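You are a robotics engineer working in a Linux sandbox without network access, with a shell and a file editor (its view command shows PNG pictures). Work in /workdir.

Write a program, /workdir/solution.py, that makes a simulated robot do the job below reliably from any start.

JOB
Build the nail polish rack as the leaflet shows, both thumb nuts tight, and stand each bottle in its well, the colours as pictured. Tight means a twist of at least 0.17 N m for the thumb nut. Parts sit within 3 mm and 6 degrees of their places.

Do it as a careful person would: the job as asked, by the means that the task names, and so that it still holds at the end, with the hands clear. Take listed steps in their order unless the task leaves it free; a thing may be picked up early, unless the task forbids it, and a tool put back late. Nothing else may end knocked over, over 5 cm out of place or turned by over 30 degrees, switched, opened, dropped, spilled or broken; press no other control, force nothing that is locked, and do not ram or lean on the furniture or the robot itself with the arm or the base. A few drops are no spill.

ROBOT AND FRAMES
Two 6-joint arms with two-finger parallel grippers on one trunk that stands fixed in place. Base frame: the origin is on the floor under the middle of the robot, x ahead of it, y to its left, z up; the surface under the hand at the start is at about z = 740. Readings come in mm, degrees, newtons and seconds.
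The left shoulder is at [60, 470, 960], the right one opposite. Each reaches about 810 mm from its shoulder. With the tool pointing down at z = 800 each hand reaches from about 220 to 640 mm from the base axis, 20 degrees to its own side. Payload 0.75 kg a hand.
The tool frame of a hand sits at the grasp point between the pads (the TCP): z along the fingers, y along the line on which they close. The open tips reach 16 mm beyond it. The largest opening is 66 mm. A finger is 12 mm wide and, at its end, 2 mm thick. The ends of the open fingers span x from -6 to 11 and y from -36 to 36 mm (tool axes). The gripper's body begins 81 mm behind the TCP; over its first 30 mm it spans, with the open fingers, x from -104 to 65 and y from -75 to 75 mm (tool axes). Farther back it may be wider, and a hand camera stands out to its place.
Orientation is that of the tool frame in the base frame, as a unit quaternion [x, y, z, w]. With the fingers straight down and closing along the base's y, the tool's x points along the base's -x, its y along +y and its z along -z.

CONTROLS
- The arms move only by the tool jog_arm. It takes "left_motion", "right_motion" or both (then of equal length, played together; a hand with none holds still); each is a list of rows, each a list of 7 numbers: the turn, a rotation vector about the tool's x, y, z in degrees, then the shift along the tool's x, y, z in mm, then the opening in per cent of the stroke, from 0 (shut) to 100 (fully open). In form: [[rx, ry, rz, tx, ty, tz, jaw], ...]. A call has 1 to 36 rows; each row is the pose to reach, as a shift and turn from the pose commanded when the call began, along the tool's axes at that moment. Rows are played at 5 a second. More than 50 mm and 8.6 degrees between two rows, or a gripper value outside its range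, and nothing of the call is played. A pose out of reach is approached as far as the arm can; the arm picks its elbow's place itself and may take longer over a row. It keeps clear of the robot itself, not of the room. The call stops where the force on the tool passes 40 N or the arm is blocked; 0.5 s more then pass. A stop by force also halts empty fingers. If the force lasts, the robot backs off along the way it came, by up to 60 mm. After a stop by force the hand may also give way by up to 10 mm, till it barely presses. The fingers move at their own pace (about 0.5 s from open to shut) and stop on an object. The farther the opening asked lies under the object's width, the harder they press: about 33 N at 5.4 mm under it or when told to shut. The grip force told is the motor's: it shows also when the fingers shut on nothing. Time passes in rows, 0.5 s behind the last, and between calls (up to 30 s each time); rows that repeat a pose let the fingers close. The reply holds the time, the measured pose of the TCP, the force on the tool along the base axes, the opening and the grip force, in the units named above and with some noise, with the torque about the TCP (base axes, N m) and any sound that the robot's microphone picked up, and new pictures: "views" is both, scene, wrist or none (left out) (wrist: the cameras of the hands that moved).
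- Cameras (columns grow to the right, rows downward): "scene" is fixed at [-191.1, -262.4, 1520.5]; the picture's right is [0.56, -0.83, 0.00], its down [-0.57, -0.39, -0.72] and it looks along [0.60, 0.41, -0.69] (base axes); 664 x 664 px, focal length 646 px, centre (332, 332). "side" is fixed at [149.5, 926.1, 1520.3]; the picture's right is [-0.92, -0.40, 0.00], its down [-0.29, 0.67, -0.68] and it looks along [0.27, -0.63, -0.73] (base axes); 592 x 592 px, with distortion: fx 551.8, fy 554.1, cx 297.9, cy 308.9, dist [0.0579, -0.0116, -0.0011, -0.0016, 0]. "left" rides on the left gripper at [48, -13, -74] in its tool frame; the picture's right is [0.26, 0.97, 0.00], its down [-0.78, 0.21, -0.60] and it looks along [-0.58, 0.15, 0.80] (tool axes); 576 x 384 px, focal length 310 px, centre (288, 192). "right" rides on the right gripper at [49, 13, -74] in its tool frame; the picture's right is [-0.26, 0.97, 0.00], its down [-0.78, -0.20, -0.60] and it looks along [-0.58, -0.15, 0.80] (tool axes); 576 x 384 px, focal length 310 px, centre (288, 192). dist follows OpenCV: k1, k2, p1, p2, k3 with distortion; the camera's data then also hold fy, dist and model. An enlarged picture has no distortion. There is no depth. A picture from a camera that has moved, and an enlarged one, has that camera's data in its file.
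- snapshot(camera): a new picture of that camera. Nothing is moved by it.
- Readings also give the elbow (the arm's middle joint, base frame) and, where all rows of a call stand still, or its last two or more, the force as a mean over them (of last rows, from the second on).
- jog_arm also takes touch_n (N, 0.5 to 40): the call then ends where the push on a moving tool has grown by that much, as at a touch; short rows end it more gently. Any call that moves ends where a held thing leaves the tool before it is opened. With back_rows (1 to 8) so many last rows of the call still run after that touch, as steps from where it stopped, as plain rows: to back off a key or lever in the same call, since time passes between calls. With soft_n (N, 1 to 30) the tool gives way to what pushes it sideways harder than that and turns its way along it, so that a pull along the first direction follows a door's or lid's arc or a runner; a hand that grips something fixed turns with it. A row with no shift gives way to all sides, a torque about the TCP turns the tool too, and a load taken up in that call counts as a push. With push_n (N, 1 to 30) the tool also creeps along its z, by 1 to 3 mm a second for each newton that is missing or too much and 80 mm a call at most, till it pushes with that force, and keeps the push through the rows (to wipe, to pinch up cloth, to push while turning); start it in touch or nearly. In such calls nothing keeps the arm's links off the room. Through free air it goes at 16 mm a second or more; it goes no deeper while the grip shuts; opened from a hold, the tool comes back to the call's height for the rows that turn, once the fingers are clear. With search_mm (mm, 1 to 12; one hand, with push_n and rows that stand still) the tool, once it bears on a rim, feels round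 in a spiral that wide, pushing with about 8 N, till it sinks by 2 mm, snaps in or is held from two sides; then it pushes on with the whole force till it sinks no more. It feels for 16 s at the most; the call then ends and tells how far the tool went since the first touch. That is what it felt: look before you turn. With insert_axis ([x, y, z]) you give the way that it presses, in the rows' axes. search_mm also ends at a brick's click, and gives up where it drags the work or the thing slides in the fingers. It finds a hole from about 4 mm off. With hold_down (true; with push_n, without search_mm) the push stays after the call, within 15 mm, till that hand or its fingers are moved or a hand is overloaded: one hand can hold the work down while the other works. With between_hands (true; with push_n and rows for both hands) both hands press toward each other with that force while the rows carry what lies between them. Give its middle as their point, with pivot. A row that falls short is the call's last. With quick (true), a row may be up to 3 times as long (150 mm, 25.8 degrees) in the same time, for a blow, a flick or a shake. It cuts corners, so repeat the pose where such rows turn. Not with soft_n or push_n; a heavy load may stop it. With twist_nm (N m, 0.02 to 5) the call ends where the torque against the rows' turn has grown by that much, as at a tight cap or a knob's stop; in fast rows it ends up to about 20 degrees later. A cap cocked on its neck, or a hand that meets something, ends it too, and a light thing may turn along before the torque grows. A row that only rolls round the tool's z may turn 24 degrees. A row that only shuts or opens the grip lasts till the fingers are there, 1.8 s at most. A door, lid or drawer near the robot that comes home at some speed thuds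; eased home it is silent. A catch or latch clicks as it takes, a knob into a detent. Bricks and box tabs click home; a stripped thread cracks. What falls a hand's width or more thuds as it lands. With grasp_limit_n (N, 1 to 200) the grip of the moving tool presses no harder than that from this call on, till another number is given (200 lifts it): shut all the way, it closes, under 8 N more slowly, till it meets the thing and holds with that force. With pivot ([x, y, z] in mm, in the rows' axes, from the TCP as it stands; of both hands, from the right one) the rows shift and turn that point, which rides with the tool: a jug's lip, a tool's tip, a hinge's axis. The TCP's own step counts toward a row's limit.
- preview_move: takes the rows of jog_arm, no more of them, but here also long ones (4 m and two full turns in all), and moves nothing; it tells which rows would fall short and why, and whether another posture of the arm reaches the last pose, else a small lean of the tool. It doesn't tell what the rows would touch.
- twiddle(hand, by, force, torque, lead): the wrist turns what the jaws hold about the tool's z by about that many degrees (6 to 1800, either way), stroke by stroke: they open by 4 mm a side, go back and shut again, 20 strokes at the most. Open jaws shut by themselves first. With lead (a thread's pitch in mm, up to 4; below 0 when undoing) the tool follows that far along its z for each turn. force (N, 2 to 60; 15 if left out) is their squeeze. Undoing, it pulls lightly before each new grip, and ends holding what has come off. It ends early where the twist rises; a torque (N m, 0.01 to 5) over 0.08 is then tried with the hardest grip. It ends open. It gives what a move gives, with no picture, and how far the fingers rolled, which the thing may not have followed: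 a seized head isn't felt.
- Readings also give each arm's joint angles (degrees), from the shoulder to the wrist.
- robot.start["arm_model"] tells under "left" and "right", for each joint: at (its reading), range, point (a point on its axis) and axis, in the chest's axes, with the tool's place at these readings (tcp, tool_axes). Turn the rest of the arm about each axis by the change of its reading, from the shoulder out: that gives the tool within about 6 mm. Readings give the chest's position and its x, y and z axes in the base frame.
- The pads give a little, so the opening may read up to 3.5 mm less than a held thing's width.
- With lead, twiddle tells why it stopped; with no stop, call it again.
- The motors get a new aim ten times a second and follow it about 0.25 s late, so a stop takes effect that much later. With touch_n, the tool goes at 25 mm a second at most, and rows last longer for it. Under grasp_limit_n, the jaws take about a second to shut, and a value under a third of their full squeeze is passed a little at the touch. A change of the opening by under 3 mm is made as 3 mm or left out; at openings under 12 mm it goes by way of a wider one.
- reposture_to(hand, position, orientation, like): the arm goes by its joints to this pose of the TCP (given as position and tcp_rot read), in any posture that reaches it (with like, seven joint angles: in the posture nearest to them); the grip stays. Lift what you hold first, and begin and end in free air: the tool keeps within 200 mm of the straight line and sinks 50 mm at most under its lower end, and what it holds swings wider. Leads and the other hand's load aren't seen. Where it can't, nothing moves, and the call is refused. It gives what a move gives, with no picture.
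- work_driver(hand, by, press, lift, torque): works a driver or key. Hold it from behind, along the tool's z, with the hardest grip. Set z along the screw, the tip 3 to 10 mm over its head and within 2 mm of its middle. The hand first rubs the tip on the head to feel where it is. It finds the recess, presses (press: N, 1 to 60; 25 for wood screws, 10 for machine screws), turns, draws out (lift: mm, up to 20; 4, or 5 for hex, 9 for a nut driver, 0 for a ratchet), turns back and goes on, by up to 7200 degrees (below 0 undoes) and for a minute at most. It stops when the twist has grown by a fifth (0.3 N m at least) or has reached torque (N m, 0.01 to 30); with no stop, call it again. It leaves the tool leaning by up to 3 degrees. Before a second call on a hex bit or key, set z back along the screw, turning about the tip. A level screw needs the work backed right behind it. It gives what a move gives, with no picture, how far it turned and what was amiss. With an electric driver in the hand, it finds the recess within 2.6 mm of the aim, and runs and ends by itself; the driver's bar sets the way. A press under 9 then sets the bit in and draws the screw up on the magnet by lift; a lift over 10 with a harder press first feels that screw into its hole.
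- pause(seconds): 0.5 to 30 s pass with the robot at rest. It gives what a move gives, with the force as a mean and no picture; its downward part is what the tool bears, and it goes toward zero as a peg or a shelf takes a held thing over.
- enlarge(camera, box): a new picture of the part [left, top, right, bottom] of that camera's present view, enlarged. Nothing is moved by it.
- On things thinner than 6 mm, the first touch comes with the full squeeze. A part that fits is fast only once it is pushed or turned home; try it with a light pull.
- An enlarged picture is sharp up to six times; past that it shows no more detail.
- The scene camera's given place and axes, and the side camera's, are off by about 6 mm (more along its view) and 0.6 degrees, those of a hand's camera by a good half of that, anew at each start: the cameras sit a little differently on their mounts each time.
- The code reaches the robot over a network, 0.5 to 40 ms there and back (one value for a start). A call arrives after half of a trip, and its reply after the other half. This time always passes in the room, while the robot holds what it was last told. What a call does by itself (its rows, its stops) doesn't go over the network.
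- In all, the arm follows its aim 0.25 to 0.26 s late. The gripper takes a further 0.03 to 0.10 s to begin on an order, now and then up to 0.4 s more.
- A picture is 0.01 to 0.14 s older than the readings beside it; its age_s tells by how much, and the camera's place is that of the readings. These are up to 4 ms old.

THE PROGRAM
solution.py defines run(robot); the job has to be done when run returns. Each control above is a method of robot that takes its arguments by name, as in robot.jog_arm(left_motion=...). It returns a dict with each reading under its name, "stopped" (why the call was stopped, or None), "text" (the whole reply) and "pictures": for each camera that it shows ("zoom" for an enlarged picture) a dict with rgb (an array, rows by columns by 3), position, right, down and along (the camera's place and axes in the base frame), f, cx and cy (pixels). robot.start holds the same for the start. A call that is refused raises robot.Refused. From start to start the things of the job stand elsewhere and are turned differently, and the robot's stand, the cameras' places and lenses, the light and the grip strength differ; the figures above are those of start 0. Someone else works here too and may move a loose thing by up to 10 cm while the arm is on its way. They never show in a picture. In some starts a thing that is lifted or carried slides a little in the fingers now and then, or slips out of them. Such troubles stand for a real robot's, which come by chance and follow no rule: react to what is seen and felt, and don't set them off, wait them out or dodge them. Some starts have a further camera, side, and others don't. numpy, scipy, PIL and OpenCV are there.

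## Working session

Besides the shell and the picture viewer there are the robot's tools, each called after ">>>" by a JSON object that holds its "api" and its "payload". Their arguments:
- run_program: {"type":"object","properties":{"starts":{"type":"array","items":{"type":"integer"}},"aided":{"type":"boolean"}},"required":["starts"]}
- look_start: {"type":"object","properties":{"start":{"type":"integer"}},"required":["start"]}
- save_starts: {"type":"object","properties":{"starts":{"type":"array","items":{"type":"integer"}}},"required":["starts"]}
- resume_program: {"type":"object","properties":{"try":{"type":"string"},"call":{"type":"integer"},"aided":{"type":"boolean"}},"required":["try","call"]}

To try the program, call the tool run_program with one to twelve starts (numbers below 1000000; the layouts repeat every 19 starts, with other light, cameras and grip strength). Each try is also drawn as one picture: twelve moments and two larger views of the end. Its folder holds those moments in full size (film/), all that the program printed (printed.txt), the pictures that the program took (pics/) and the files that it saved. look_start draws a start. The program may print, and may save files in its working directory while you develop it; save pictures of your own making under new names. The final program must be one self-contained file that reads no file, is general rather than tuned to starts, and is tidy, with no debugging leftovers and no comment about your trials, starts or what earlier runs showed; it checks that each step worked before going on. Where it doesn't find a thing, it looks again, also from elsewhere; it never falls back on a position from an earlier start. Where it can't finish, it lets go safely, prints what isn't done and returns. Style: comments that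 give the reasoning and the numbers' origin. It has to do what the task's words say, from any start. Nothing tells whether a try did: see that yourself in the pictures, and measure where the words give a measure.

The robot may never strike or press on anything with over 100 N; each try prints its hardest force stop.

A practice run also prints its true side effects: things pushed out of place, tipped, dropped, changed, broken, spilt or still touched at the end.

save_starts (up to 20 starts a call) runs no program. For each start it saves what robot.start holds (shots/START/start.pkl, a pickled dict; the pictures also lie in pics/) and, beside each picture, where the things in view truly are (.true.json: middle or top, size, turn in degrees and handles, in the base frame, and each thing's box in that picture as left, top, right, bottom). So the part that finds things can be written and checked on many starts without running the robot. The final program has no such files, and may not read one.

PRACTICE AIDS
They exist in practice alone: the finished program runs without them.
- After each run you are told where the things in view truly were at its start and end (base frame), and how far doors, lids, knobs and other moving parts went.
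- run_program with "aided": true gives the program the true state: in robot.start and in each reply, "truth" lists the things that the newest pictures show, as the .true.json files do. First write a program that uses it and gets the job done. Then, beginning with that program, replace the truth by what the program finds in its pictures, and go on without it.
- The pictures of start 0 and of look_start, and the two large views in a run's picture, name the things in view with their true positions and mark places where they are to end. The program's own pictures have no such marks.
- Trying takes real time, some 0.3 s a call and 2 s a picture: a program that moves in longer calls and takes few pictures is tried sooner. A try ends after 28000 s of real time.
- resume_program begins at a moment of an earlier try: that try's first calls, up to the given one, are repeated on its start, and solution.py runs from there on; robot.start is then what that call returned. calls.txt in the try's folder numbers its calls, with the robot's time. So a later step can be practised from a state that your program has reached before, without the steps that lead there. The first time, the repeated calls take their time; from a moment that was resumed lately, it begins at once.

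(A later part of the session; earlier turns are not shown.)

View /tmp/m0.png

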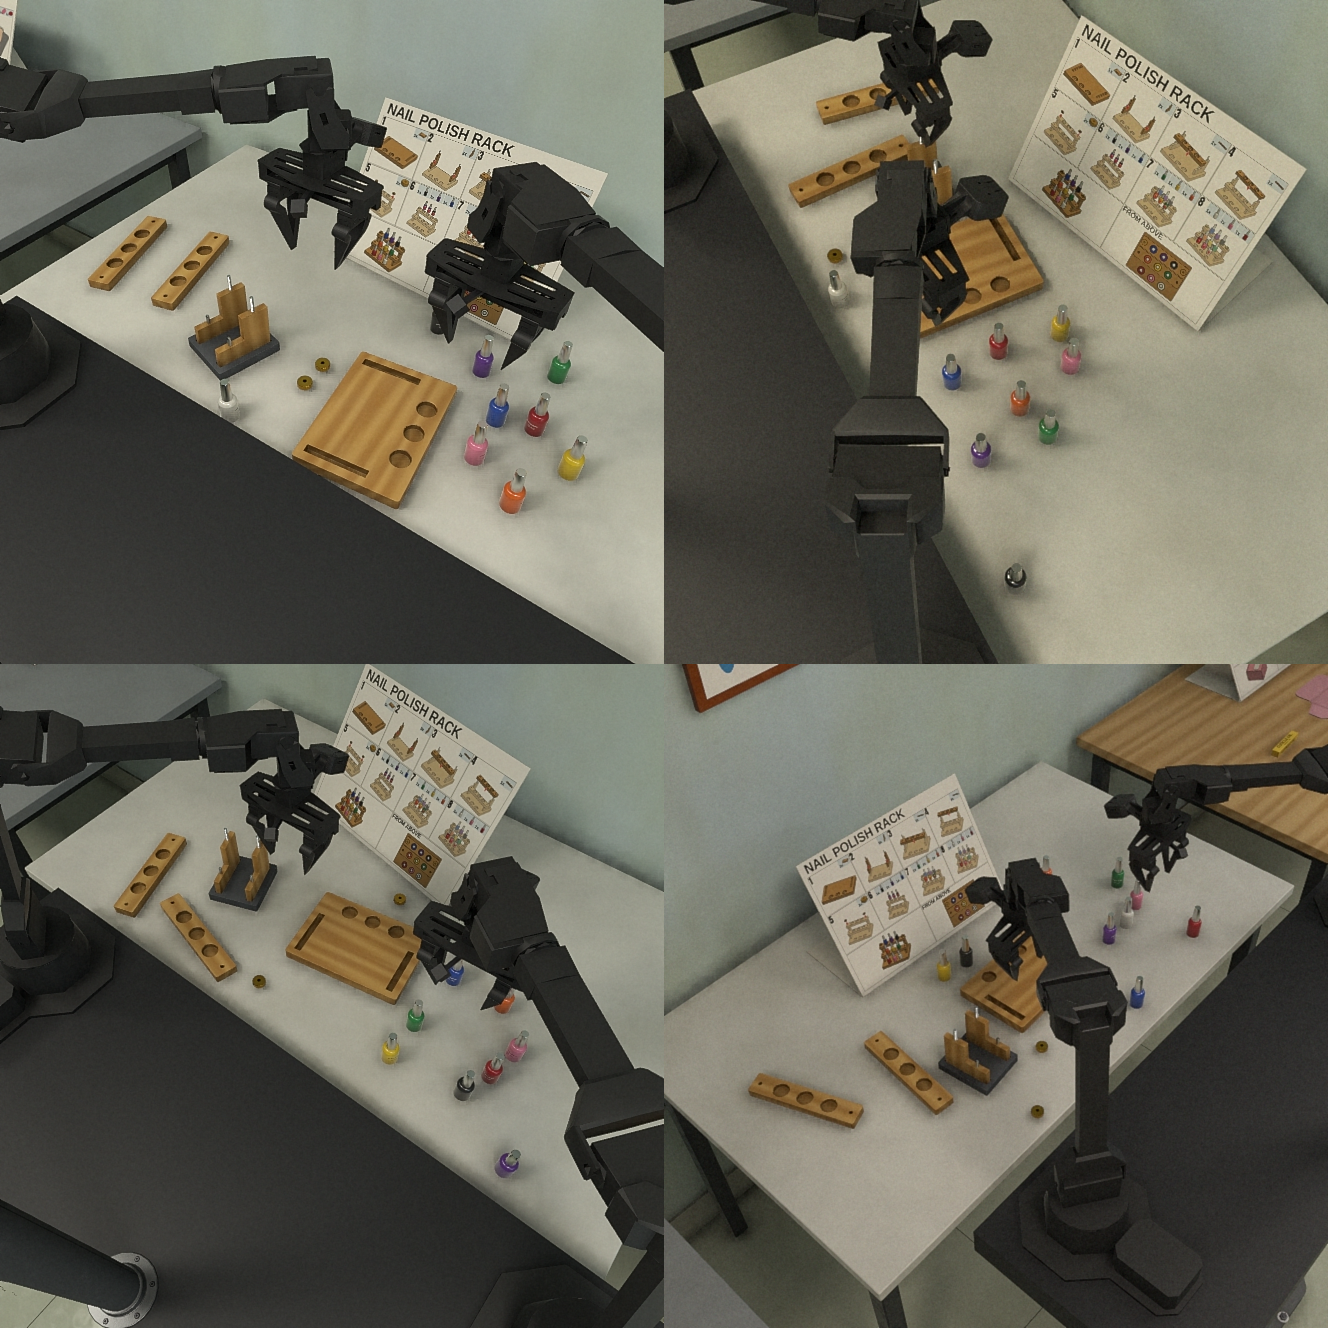

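View /tmp/m1.png

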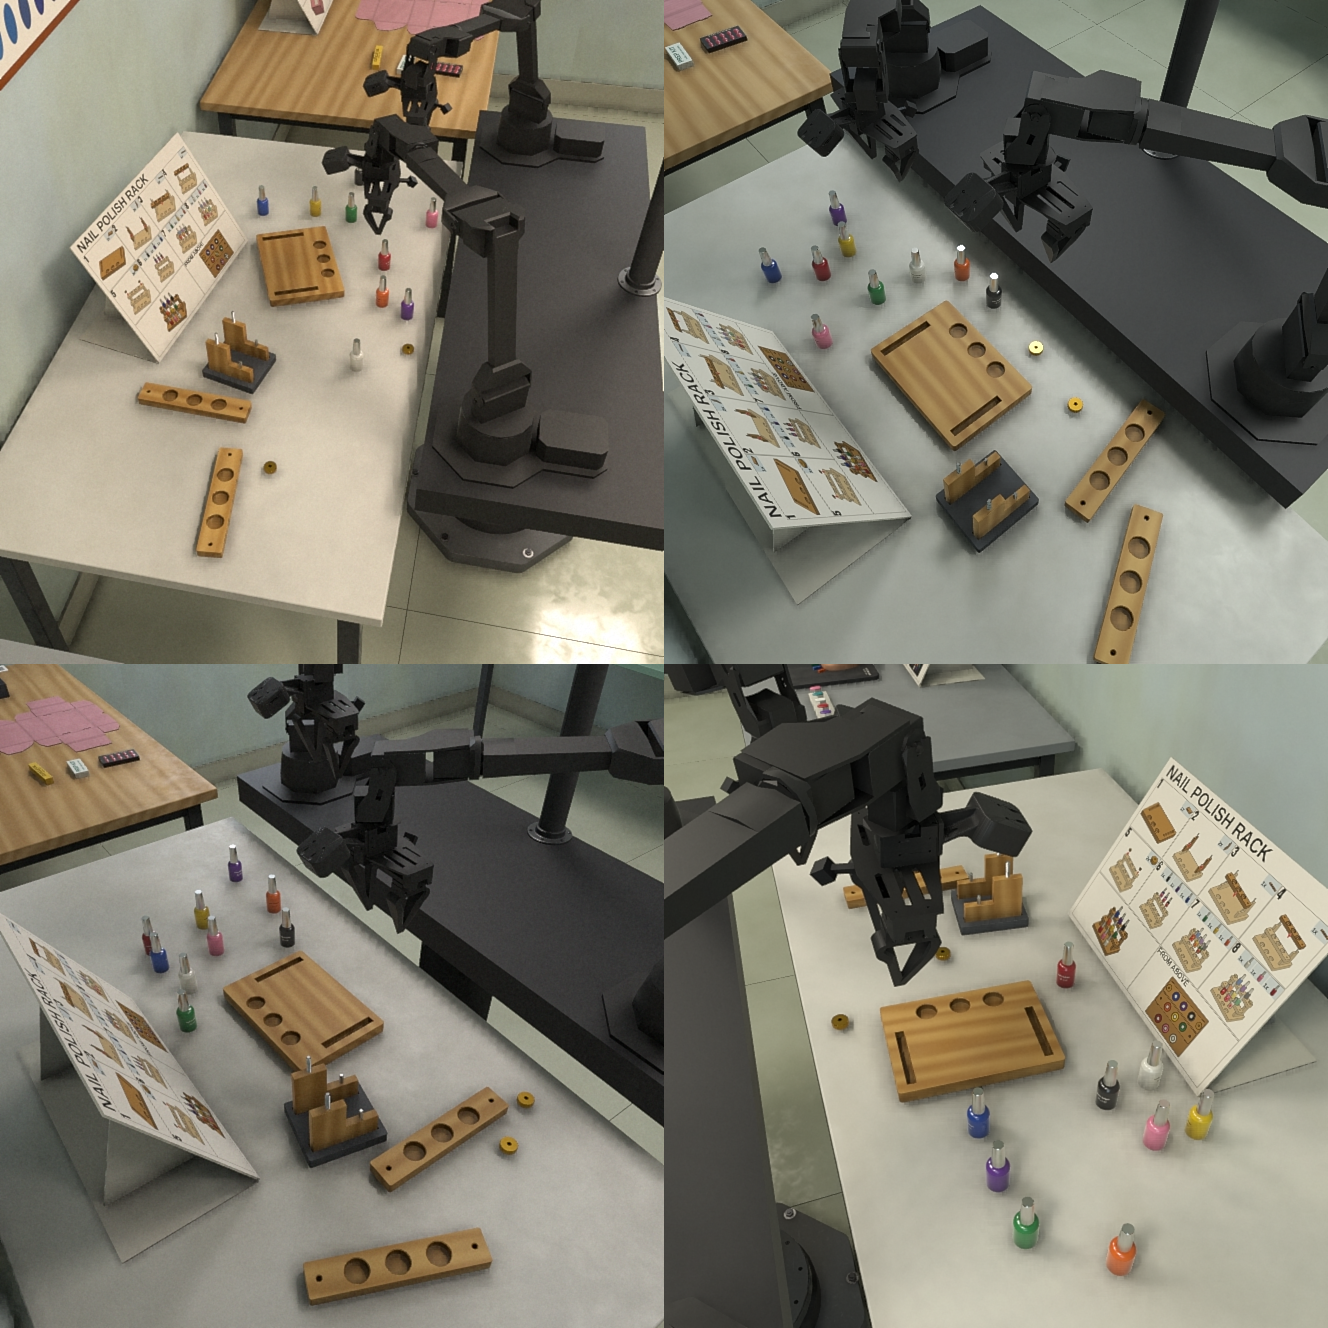

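View /tmp/m2.png

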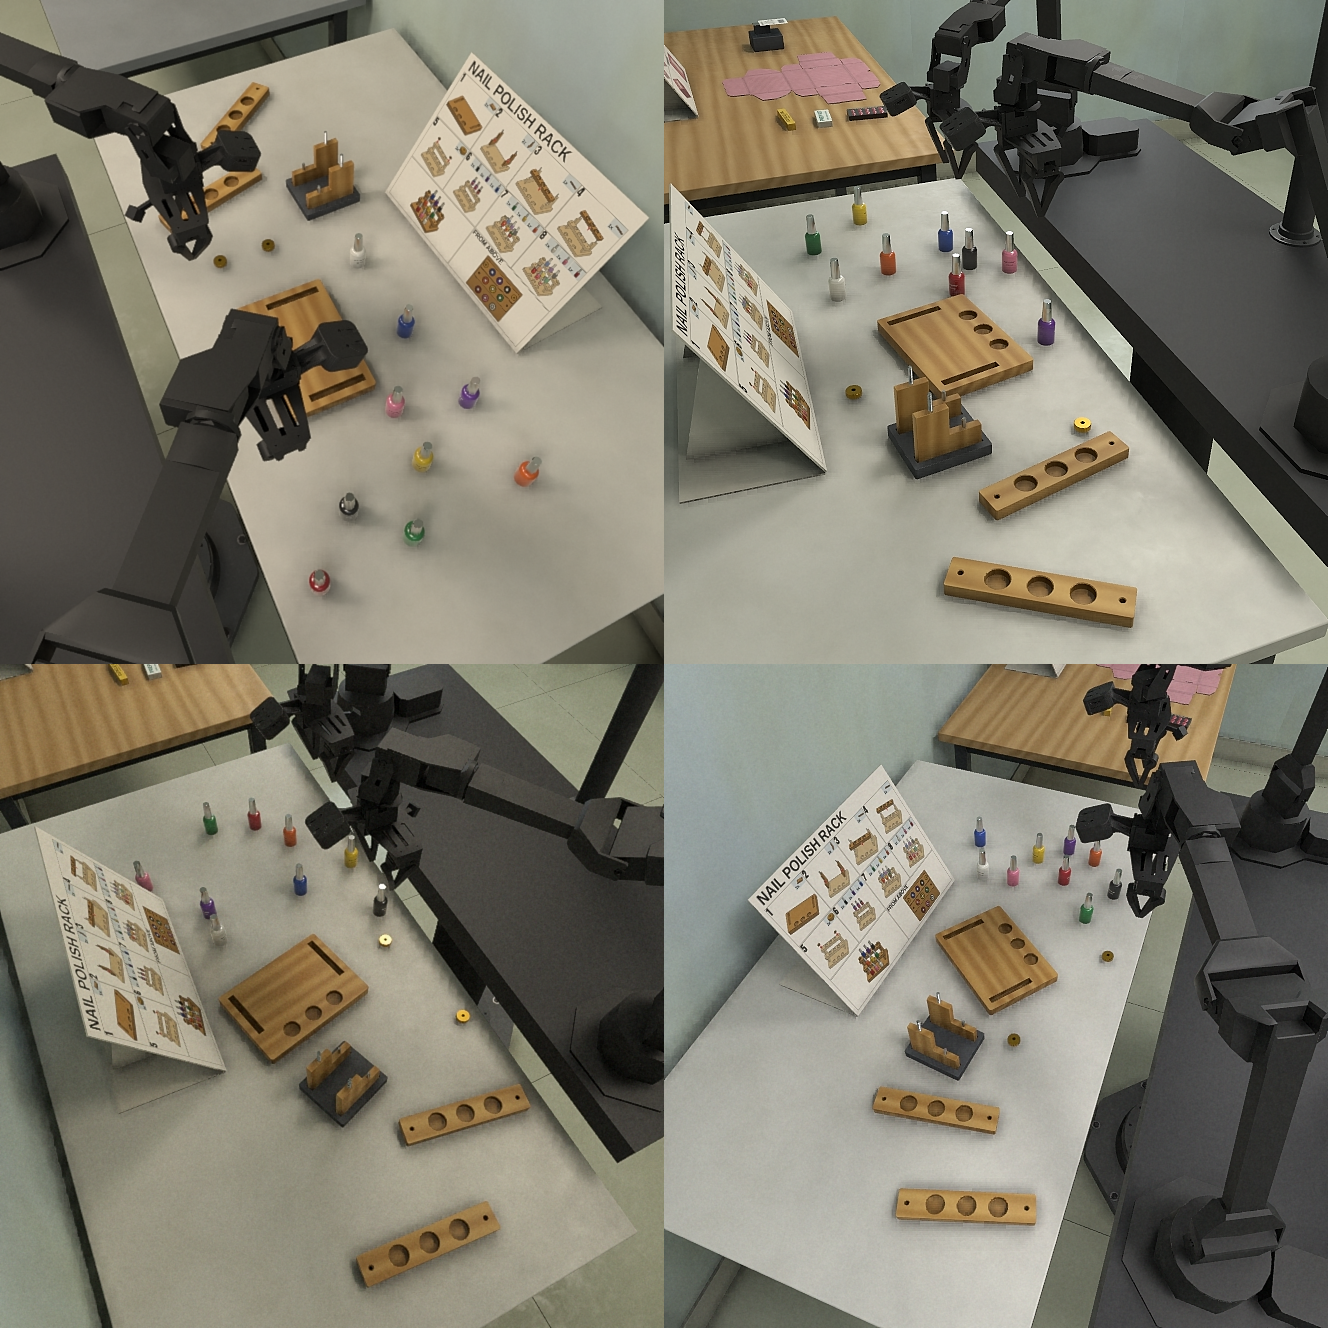

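View /tmp/m3.png

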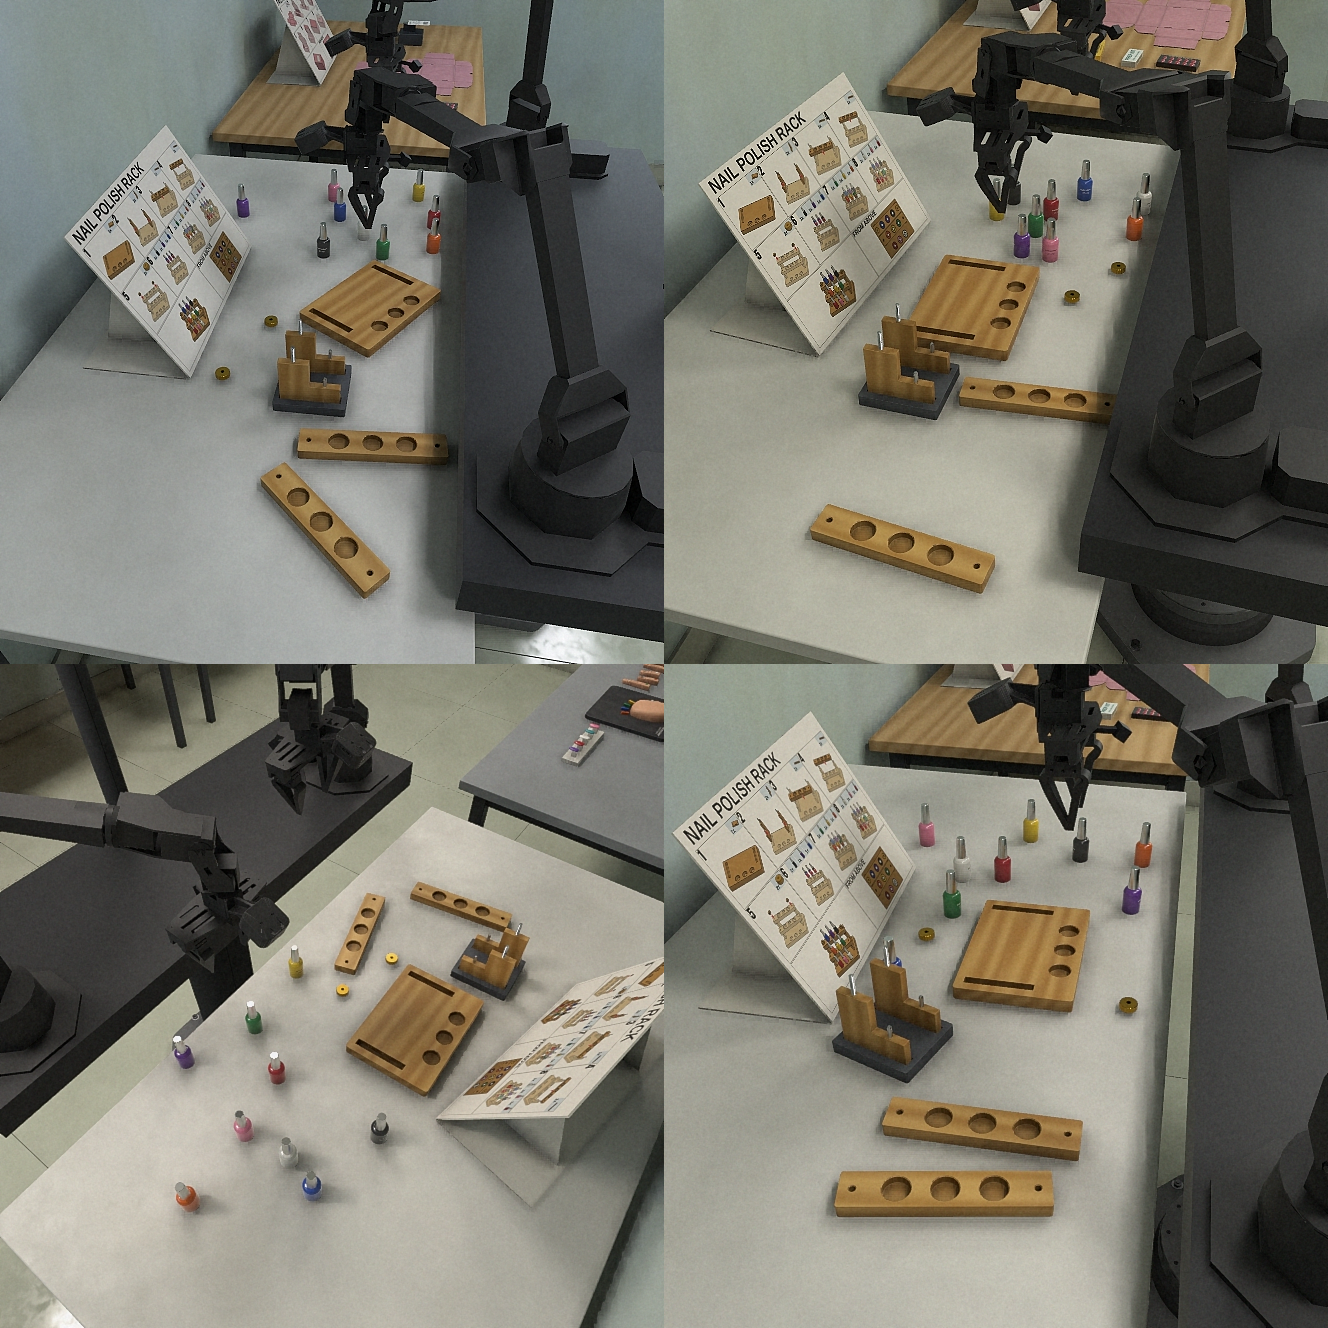

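View /tmp/m4.png

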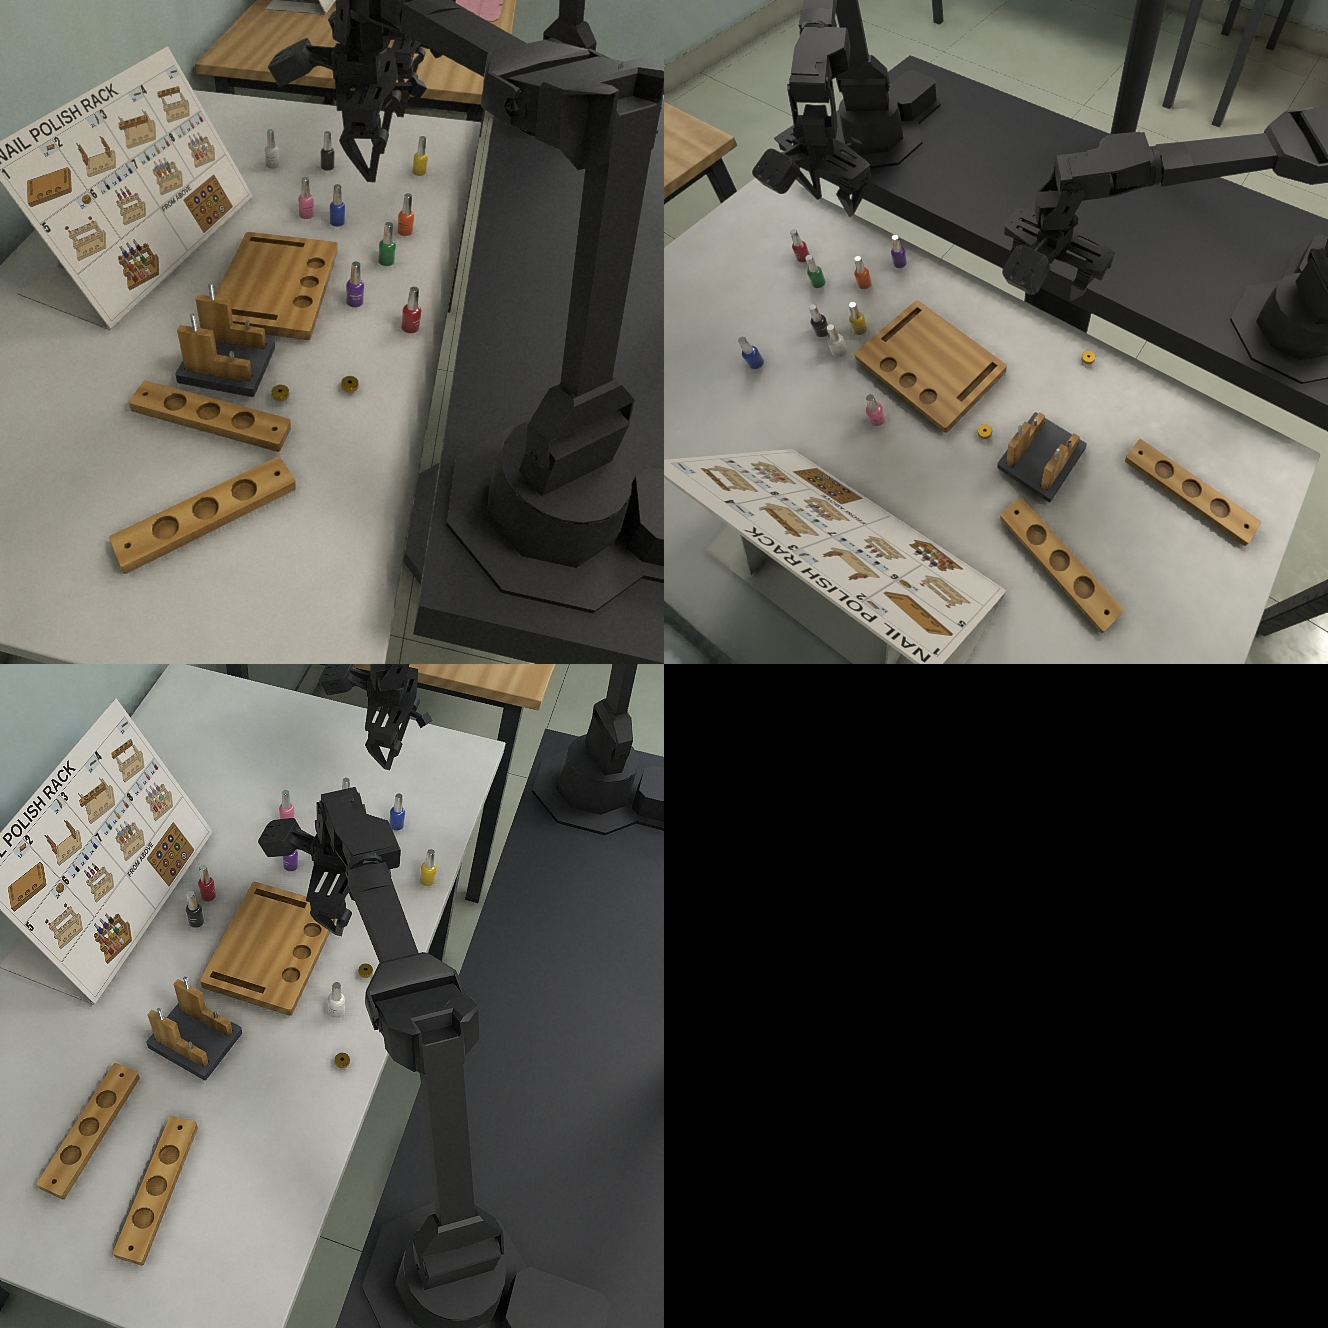

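```bash
cd /workdir; cat > solution.py <<'E'
import numpy as np
from PIL import Image
def run(robot):
    s=robot.start
    p=s['pictures']['scene']['position']
    key=int(round(p[0]))
    print(p, s.get('truth'))
    if abs(key-64)<15:
        boxes=[(340,10,650,330),(380,20,520,160),(480,80,650,250),(340,100,480,240),(420,160,600,330)]
    elif abs(key-275)<15 and p[1]<0:
        boxes=[(380,50,660,350),(440,230,560,350),(280,120,380,220),(200,220,290,290),(380,370,460,480)]
    else:
        boxes=[(0,40,280,330),(150,150,270,270),(160,270,290,400),(250,360,370,420),(330,240,440,350)]
    for i,b in enumerate(boxes):
        r=robot.enlarge(camera='scene',box=list(b))
        print(r['text'])
        z=r['pictures']['zoom']
        print({k:(v.shape if k=='rgb' else v) for k,v in z.items()})
E
```

```text
(no output)
```

>>> {"api": "run_program", "payload": {"starts": [1,8,16], "aided": true}}

```text
start 1: the program ran to its end; ended at 0 s after 5 calls; force stops 0; side effects: none; picture: runs/002_start1/film.png
truly, at the start (base frame, mm): rack base middle [419.0, 106.0, 751.0], turned -3.0 degrees; stepped rack side middle [440.0, 310.0, 804.0], turned -96.0 degrees; rack tier middle [362.0, 379.0, 749.0], turned 2.0 degrees; stepped rack side middle [433.0, 244.0, 804.0], turned -96.0 degrees; rack tier middle [475.0, 513.0, 749.0], turned -8.0 degrees; red nail polish middle [409.0, -48.0, 779.0], turned -128.0 degrees; pink nail polish middle [492.0, -123.0, 779.0], turned 110.0 degrees; white nail polish middle [236.0, 153.0, 779.0], turned 39.0 degrees; orange nail polish middle [391.0, -146.0, 779.0], turned 167.0 degrees; yellow nail polish middle [508.0, -67.0, 779.0], turned 81.0 degrees; green nail polish middle [404.0, -205.0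, 779.0], turned 106.0 degrees; blue nail polish middle [323.0, -60.0, 779.0], turned 64.0 degrees; purple nail polish middle [302.0, -189.0, 779.0], turned -109.0 degrees; black nail polish middle [255.0, -368.0, 779.0], turned -159.0 degrees; thumb nut middle [263.0, 231.0, 746.0], turned -65.0 degrees; thumb nut middle [315.0, 250.0, 746.0], turned 14.0 degrees
truly, at the end (base frame, mm): rack base middle [419.0, 106.0, 751.0], turned -3.0 degrees; stepped rack side middle [440.0, 310.0, 804.0], turned -96.0 degrees; rack tier middle [362.0, 379.0, 749.0], turned 2.0 degrees; stepped rack side middle [433.0, 244.0, 804.0], turned -96.0 degrees; rack tier middle [475.0, 513.0, 749.0], turned -8.0 degrees; red nail polish middle [409.0, -48.0, 779.0], turned -128.0 degrees; pink nail polish middle [492.0, -123.0, 779.0], turned 110.0 degrees; white nail polish middle [236.0, 153.0, 779.0], turned 39.0 degrees; orange nail polish middle [391.0, -146.0, 779.0], turned 167.0 degrees; yellow nail polish middle [508.0, -67.0, 779.0], turned 81.0 degrees; green nail polish middle [404.0, -205.0, 779.0], turned 106.0 degrees; blue nail polish middle [323.0, -60.0, 779.0], turned 64.0 degrees; purple nail polish middle [302.0, -189.0, 779.0], turned -109.0 degrees; black nail polish middle [255.0, -368.0, 779.0], turned -159.0 degrees; thumb nut middle [263.0, 231.0, 746.0], turned -65.0 degrees; thumb nut middle [315.0, 250.0, 746.0], turned 14.0 degrees
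ntre': [508.0, -67.0, 779.0], 'size': [29.0, 29.0, 78.0], 'yaw': 81.0, 'tilt': 0, 'foot_top_z': [740.0, 818.0]}, {'name': 'green nail polish', 'centre': [404.0, -205.0, 779.0], 'size': [29.0, 29.0, 78.0], 'yaw': 106.0, 'tilt': 0, 'foot_top_z': [740.0, 818.0]}, {'name': 'blue nail polish', 'centre': [323.0, -60.0, 779.0], 'size': [29.0, 29.0, 78.0], 'yaw': 64.0, 'tilt': 0, 'foot_top_z': [740.0, 818.0]}, {'name': 'purple nail polish', 'centre': [302.0, -189.0, 779.0], 'size': [29.0, 29.0, 78.0], 'yaw': -109.0, 'tilt': 0, 'foot_top_z': [740.0, 818.0]}, {'name': 'black nail polish', 'centre': [255.0, -368.0, 779.0], 'size': [29.0, 29.0, 78.0], 'yaw': -159.0, 'tilt': 0, 'foot_top_z': [740.0, 818.0]}, {'name': 'thumb nut', 'centre': [263.0, 231.0, 746.0], 'size': [25.0, 25.0, 13.0], 'yaw': -65.0, 'tilt': 0, 'foot_top_z': [740.0, 753.0]}, {'name': 'thumb nut', 'centre': [315.0, 250.0, 746.0], 'size': [25.0, 25.0, 13.0], 'yaw': 14.0, 'tilt': 0, 'foot_top_z': [740.0, 753.0]}]
2.07 times; it has an f, cx and cy of its own
{'position': array([  64.5, -631. , 1959.4]), 'right': array([ 0.873 , -0.4877,  0.    ]), 'down': array([-0.4233, -0.7578, -0.4966]), 'along': array([ 0.2422,  0.4336, -0.868 ]), 'f': 1892.7, 'cx': -6.2, 'cy': 668.2, 'age_s': 0.037, 'rgb': (664, 664, 3)}
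4.74 times; it has an f, cx and cy of its own
{'position': array([  64.5, -631. , 1959.4]), 'right': array([ 0.873 , -0.4877,  0.    ]), 'down': array([-0.4233, -0.7578, -0.4966]), 'along': array([ 0.2422,  0.4336, -0.868 ]), 'f': 4326.3, 'cx': -227.7, 'cy': 1479.8, 'age_s': 0.044, 'rgb': (664, 664, 3)}
3.91 times; it has an f, cx and cy of its own
{'position': array([  64.5, -631. , 1959.4]), 'right': array([ 0.873 , -0.4877,  0.    ]), 'down': array([-0.4233, -0.7578, -0.4966]), 'along': array([ 0.2422,  0.4336, -0.868 ]), 'f': 3562.8, 'cx': -578.1, 'cy': 984.3, 'age_s': 0.017, 'rgb': (664, 664, 3)}
4.74 times; it has an f, cx and cy of its own
{'position': array([  64.5, -631. , 1959.4]), 'right': array([ 0.873 , -0.4877,  0.    ]), 'down': array([-0.4233, -0.7578, -0.4966]), 'along': array([ 0.2422,  0.4336, -0.868 ]), 'f': 4326.3, 'cx': -37.9, 'cy': 1100.3, 'age_s': 0.034, 'rgb': (664, 664, 3)}
3.69 times; it has an f, cx and cy of its own
{'position': array([  64.5, -631. , 1959.4]), 'right': array([ 0.873 , -0.4877,  0.    ]), 'down': array([-0.4233, -0.7578, -0.4966]), 'along': array([ 0.2422,  0.4336, -0.868 ]), 'f': 3364.9, 'cx': -324.6, 'cy': 652.9, 'age_s': 0.04, 'rgb': (664, 664, 3)}

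start 8: the program ran to its end; ended at 0 s after 5 calls; force stops 0; side effects: none; picture: runs/002_start8/film.png
truly, at the start (base frame, mm): rack base middle [444.0, 66.0, 751.0], turned -91.0 degrees; stepped rack side middle [624.0, 412.0, 804.0], turned -88.0 degrees; rack tier middle [419.0, 457.0, 749.0], turned 16.0 degrees; stepped rack side middle [626.0, 346.0, 804.0], turned -88.0 degrees; rack tier middle [543.0, 649.0, 749.0], turned -141.0 degrees; red nail polish middle [316.0, -286.0, 779.0], turned 175.0 degrees; pink nail polish middle [534.0, -95.0, 779.0], turned -27.0 degrees; white nail polish middle [612.0, 196.0, 779.0], turned -10.0 degrees; orange nail polish middle [661.0, -278.0, 779.0], turned 170.0 degrees; yellow nail polish middle [531.0, -192.0, 779.0], turned -29.0 degrees; green nail polish middle [465.0, -283.0, 779.0], turned 147.0 degrees; blue nail polish middle [620.0, 28.0, 779.0], turned 135.0 degrees; purple nail polish middle [649.0, -132.0, 779.0], turned -117.0 degrees; black nail polish middle [396.0, -212.0, 779.0], turned 2.0 degrees; thumb nut middle [380.0, 300.0, 746.0], turned 139.0 degrees; thumb nut middle [475.0, 298.0, 746.0], turned 35.0 degrees
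truly, at the end (base frame, mm): rack base middle [444.0, 66.0, 751.0], turned -91.0 degrees; stepped rack side middle [624.0, 412.0, 804.0], turned -88.0 degrees; rack tier middle [419.0, 457.0, 749.0], turned 16.0 degrees; stepped rack side middle [626.0, 346.0, 804.0], turned -88.0 degrees; rack tier middle [543.0, 649.0, 749.0], turned -141.0 degrees; red nail polish middle [316.0, -286.0, 779.0], turned 175.0 degrees; pink nail polish middle [534.0, -95.0, 779.0], turned -27.0 degrees; white nail polish middle [612.0, 196.0, 779.0], turned -10.0 degrees; orange nail polish middle [661.0, -278.0, 779.0], turned 170.0 degrees; yellow nail polish middle [531.0, -192.0, 779.0], turned -29.0 degrees; green nail polish middle [465.0, -283.0, 779.0], turned 147.0 degrees; blue nail polish middle [620.0, 28.0, 779.0], turned 135.0 degrees; purple nail polish middle [649.0, -132.0, 779.0], turned -117.0 degrees; black nail polish middle [396.0, -212.0, 779.0], turned 2.0 degrees; thumb nut middle [380.0, 300.0, 746.0], turned 139.0 degrees; thumb nut middle [475.0, 298.0, 746.0], turned 35.0 degrees
ntre': [531.0, -192.0, 779.0], 'size': [29.0, 29.0, 78.0], 'yaw': -29.0, 'tilt': 0, 'foot_top_z': [740.0, 818.0]}, {'name': 'green nail polish', 'centre': [465.0, -283.0, 779.0], 'size': [29.0, 29.0, 78.0], 'yaw': 147.0, 'tilt': 0, 'foot_top_z': [740.0, 818.0]}, {'name': 'blue nail polish', 'centre': [620.0, 28.0, 779.0], 'size': [29.0, 29.0, 78.0], 'yaw': 135.0, 'tilt': 0, 'foot_top_z': [740.0, 818.0]}, {'name': 'purple nail polish', 'centre': [649.0, -132.0, 779.0], 'size': [29.0, 29.0, 78.0], 'yaw': -117.0, 'tilt': 0, 'foot_top_z': [740.0, 818.0]}, {'name': 'black nail polish', 'centre': [396.0, -212.0, 779.0], 'size': [29.0, 29.0, 78.0], 'yaw': 2.0, 'tilt': 0, 'foot_top_z':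 [740.0, 818.0]}, {'name': 'thumb nut', 'centre': [380.0, 300.0, 746.0], 'size': [25.0, 25.0, 13.0], 'yaw': 139.0, 'tilt': 0, 'foot_top_z': [740.0, 753.0]}, {'name': 'thumb nut', 'centre': [475.0, 298.0, 746.0], 'size': [25.0, 25.0, 13.0], 'yaw': 35.0, 'tilt': 0, 'foot_top_z': [740.0, 753.0]}]
2.21 times; it has an f, cx and cy of its own
{'position': array([ 275.3, -415.5, 1675.2]), 'right': array([ 0.9088, -0.4173,  0.    ]), 'down': array([-0.3581, -0.7798, -0.5135]), 'along': array([ 0.2143,  0.4666, -0.8581]), 'f': 1385.8, 'cx': -70.8, 'cy': 624.2, 'age_s': 0.099, 'rgb': (664, 664, 3)}
5.53 times; it has an f, cx and cy of its own
{'position': array([ 275.3, -415.5, 1675.2]), 'right': array([ 0.9088, -0.4173,  0.    ]), 'down': array([-0.3581, -0.7798, -0.5135]), 'along': array([ 0.2143,  0.4666, -0.8581]), 'f': 3464.6, 'cx': -597.6, 'cy': 564.4, 'age_s': 0.092, 'rgb': (664, 664, 3)}
6.64 times; it has an f, cx and cy of its own
{'position': array([ 275.3, -415.5, 1675.2]), 'right': array([ 0.9088, -0.4173,  0.    ]), 'down': array([-0.3581, -0.7798, -0.5135]), 'along': array([ 0.2143,  0.4666, -0.8581]), 'f': 4157.5, 'cx': 345.3, 'cy': 1407.7, 'age_s': 0.075, 'rgb': (664, 664, 3)}
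7.38 times; it has an f, cx and cy of its own
{'position': array([ 275.3, -415.5, 1675.2]), 'right': array([ 0.9088, -0.4173,  0.    ]), 'down': array([-0.3581, -0.7798, -0.5135]), 'along': array([ 0.2143,  0.4666, -0.8581]), 'f': 4619.4, 'cx': 973.9, 'cy': 900.1, 'age_s': 0.058, 'rgb': (664, 664, 3)}
6.04 times; it has an f, cx and cy of its own
{'position': array([ 275.3, -415.5, 1675.2]), 'right': array([ 0.9088, -0.4173,  0.    ]), 'down': array([-0.3581, -0.7798, -0.5135]), 'along': array([ 0.2143,  0.4666, -0.8581]), 'f': 3779.5, 'cx': -199.2, 'cy': -229.4, 'age_s': 0.051, 'rgb': (664, 664, 3)}

start 16: the program ran to its end; ended at 0 s after 5 calls; force stops 0; side effects: none; picture: runs/002_start16/film.png
truly, at the start (base frame, mm): rack base middle [482.0, 79.0, 751.0], turned -87.0 degrees; stepped rack side middle [500.0, 298.0, 804.0], turned -90.0 degrees; rack tier middle [488.0, 368.0, 749.0], turned -5.0 degrees; stepped rack side middle [500.0, 232.0, 804.0], turned -90.0 degrees; rack tier middle [437.0, 508.0, 749.0], turned 44.0 degrees; red nail polish middle [252.0, 122.0, 779.0], turned -121.0 degrees; pink nail polish middle [490.0, -138.0, 779.0], turned -144.0 degrees; white nail polish middle [606.0, -299.0, 779.0], turned -172.0 degrees; orange nail polish middle [301.0, -129.0, 779.0], turned 168.0 degrees; yellow nail polish middle [306.0, -344.0, 779.0], turned -33.0 degrees; green nail polish middle [318.0, -34.0, 779.0], turned 27.0 degrees; blue nail polish middle [428.0, -128.0, 779.0], turned 73.0 degrees; purple nail polish middle [349.0, 84.0, 779.0], turned -159.0 degrees; black nail polish middle [493.0, -318.0, 779.0], turned 51.0 degrees; thumb nut middle [406.0, 306.0, 746.0], turned -101.0 degrees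; thumb nut middle [316.0, 267.0, 746.0], turned 138.0 degrees
truly, at the end (base frame, mm): rack base middle [482.0, 79.0, 751.0], turned -87.0 degrees; stepped rack side middle [500.0, 298.0, 804.0], turned -90.0 degrees; rack tier middle [488.0, 368.0, 749.0], turned -5.0 degrees; stepped rack side middle [500.0, 232.0, 804.0], turned -90.0 degrees; rack tier middle [437.0, 508.0, 749.0], turned 44.0 degrees; red nail polish middle [252.0, 122.0, 779.0], turned -121.0 degrees; pink nail polish middle [490.0, -138.0, 779.0], turned -144.0 degrees; white nail polish middle [606.0, -299.0, 779.0], turned -172.0 degrees; orange nail polish middle [301.0, -129.0, 779.0], turned 168.0 degrees; yellow nail polish middle [306.0, -344.0, 779.0], turned -33.0 degrees; green nail polish middle [318.0, -34.0, 779.0], turned 27.0 degrees; blue nail polish middle [428.0, -128.0, 779.0], turned 73.0 degrees; purple nail polish middle [349.0, 84.0, 779.0], turned -159.0 degrees; black nail polish middle [493.0, -318.0, 779.0], turned 51.0 degrees; thumb nut middle [406.0, 306.0, 746.0], turned -101.0 degrees; thumb nut middle [316.0, 267.0, 746.0], turned 138.0 degrees
 'centre': [306.0, -344.0, 779.0], 'size': [29.0, 29.0, 78.0], 'yaw': -33.0, 'tilt': 0, 'foot_top_z': [740.0, 818.0]}, {'name': 'green nail polish', 'centre': [318.0, -34.0, 779.0], 'size': [29.0, 29.0, 78.0], 'yaw': 27.0, 'tilt': 0, 'foot_top_z': [740.0, 818.0]}, {'name': 'blue nail polish', 'centre': [428.0, -128.0, 779.0], 'size': [29.0, 29.0, 78.0], 'yaw': 73.0, 'tilt': 0, 'foot_top_z': [740.0, 818.0]}, {'name': 'purple nail polish', 'centre': [349.0, 84.0, 779.0], 'size': [29.0, 29.0, 78.0], 'yaw': -159.0, 'tilt': 0, 'foot_top_z': [740.0, 818.0]}, {'name': 'black nail polish', 'centre': [493.0, -318.0, 779.0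], 'size': [29.0, 29.0, 78.0], 'yaw': 51.0, 'tilt': 0, 'foot_top_z': [740.0, 818.0]}, {'name': 'thumb nut', 'centre': [406.0, 306.0, 746.0], 'size': [25.0, 25.0, 13.0], 'yaw': -101.0, 'tilt': 0, 'foot_top_z': [740.0, 753.0]}, {'name': 'thumb nut', 'centre': [316.0, 267.0, 746.0], 'size': [25.0, 25.0, 13.0], 'yaw': 138.0, 'tilt': 0, 'foot_top_z': [740.0, 753.0]}]
2.29 times; it has an f, cx and cy of its own
{'position': array([ 191. ,  894.8, 1459.9]), 'right': array([-0.9695, -0.2449,  0.    ]), 'down': array([-0.1702,  0.6737, -0.7191]), 'along': array([ 0.1761, -0.6972, -0.6949]), 'f': 1563.7, 'cx': 760.2, 'cy': 668.6, 'age_s': 0.067, 'rgb': (664, 664, 3)}
5.53 times; it has an f, cx and cy of its own
{'position': array([ 191. ,  894.8, 1459.9]), 'right': array([-0.9695, -0.2449,  0.    ]), 'down': array([-0.1702,  0.6737, -0.7191]), 'along': array([ 0.1761, -0.6972, -0.6949]), 'f': 3779.0, 'cx': 1007.1, 'cy': 1007.1, 'age_s': 0.097, 'rgb': (664, 664, 3)}
5.11 times; it has an f, cx and cy of its own
{'position': array([ 191. ,  894.8, 1459.9]), 'right': array([-0.9695, -0.2449,  0.    ]), 'down': array([-0.1702,  0.6737, -0.7191]), 'along': array([ 0.1761, -0.6972, -0.6949]), 'f': 3488.3, 'cx': 878.5, 'cy': 316.7, 'age_s': 0.061, 'rgb': (664, 664, 3)}
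5.53 times; it has an f, cx and cy of its own
{'position': array([ 191. ,  894.8, 1459.9]), 'right': array([-0.9695, -0.2449,  0.    ]), 'down': array([-0.1702,  0.6737, -0.7191]), 'along': array([ 0.1761, -0.6972, -0.6949]), 'f': 3779.0, 'cx': 453.7, 'cy': 11.1, 'age_s': 0.091, 'rgb': (664, 664, 3)}
6.04 times; it has an f, cx and cy of its own
{'position': array([ 191. ,  894.8, 1459.9]), 'right': array([-0.9695, -0.2449,  0.    ]), 'down': array([-0.1702,  0.6737, -0.7191]), 'along': array([ 0.1761, -0.6972, -0.6949]), 'f': 4122.5, 'cx': 12.1, 'cy': 555.3, 'age_s': 0.064, 'rgb': (664, 664, 3)}
```

```bash
cd /workdir; ls runs runs/002_start1 runs/002_start1/pics; cat runs/002_start1/calls.txt; python3 -c "
from PIL import Image
import glob
for s in (1,8,16):
    f=sorted(glob.glob(f'runs/002_start{s}/pics/*zoom*.png'))
    print(f)
    W=Image.new('RGB',(1328,1328))
    for i,x in enumerate(f[1:5]): W.paste(Image.open(x),(i%2*664,i//2*664))
    W.save(f'/tmp/z{s}.png')
"
```

```text
runs:
002_start1
002_start16
002_start8

runs/002_start1:
calls.txt
film
film.png
pics
printed.txt
solution.py

runs/002_start1/pics:
000_left.json
000_left.png
000_right.json
000_right.png
000_scene.json
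000_scene.png
000_side.json
000_side.png
001_zoom.json
001_zoom.png
002_zoom.json
002_zoom.png
003_zoom.json
003_zoom.png
004_zoom.json
004_zoom.png
005_zoom.json
005_zoom.png
1 0.1 s enlarge
2 0.1 s enlarge
3 0.1 s enlarge
4 0.2 s enlarge
5 0.2 s enlarge
['runs/002_start1/pics/001_zoom.png', 'runs/002_start1/pics/002_zoom.png', 'runs/002_start1/pics/003_zoom.png', 'runs/002_start1/pics/004_zoom.png', 'runs/002_start1/pics/005_zoom.png']
['runs/002_start8/pics/001_zoom.png', 'runs/002_start8/pics/002_zoom.png', 'runs/002_start8/pics/003_zoom.png', 'runs/002_start8/pics/004_zoom.png', 'runs/002_start8/pics/005_zoom.png']
['runs/002_start16/pics/001_zoom.png', 'runs/002_start16/pics/002_zoom.png', 'runs/002_start16/pics/003_zoom.png', 'runs/002_start16/pics/004_zoom.png', 'runs/002_start16/pics/005_zoom.png']
```

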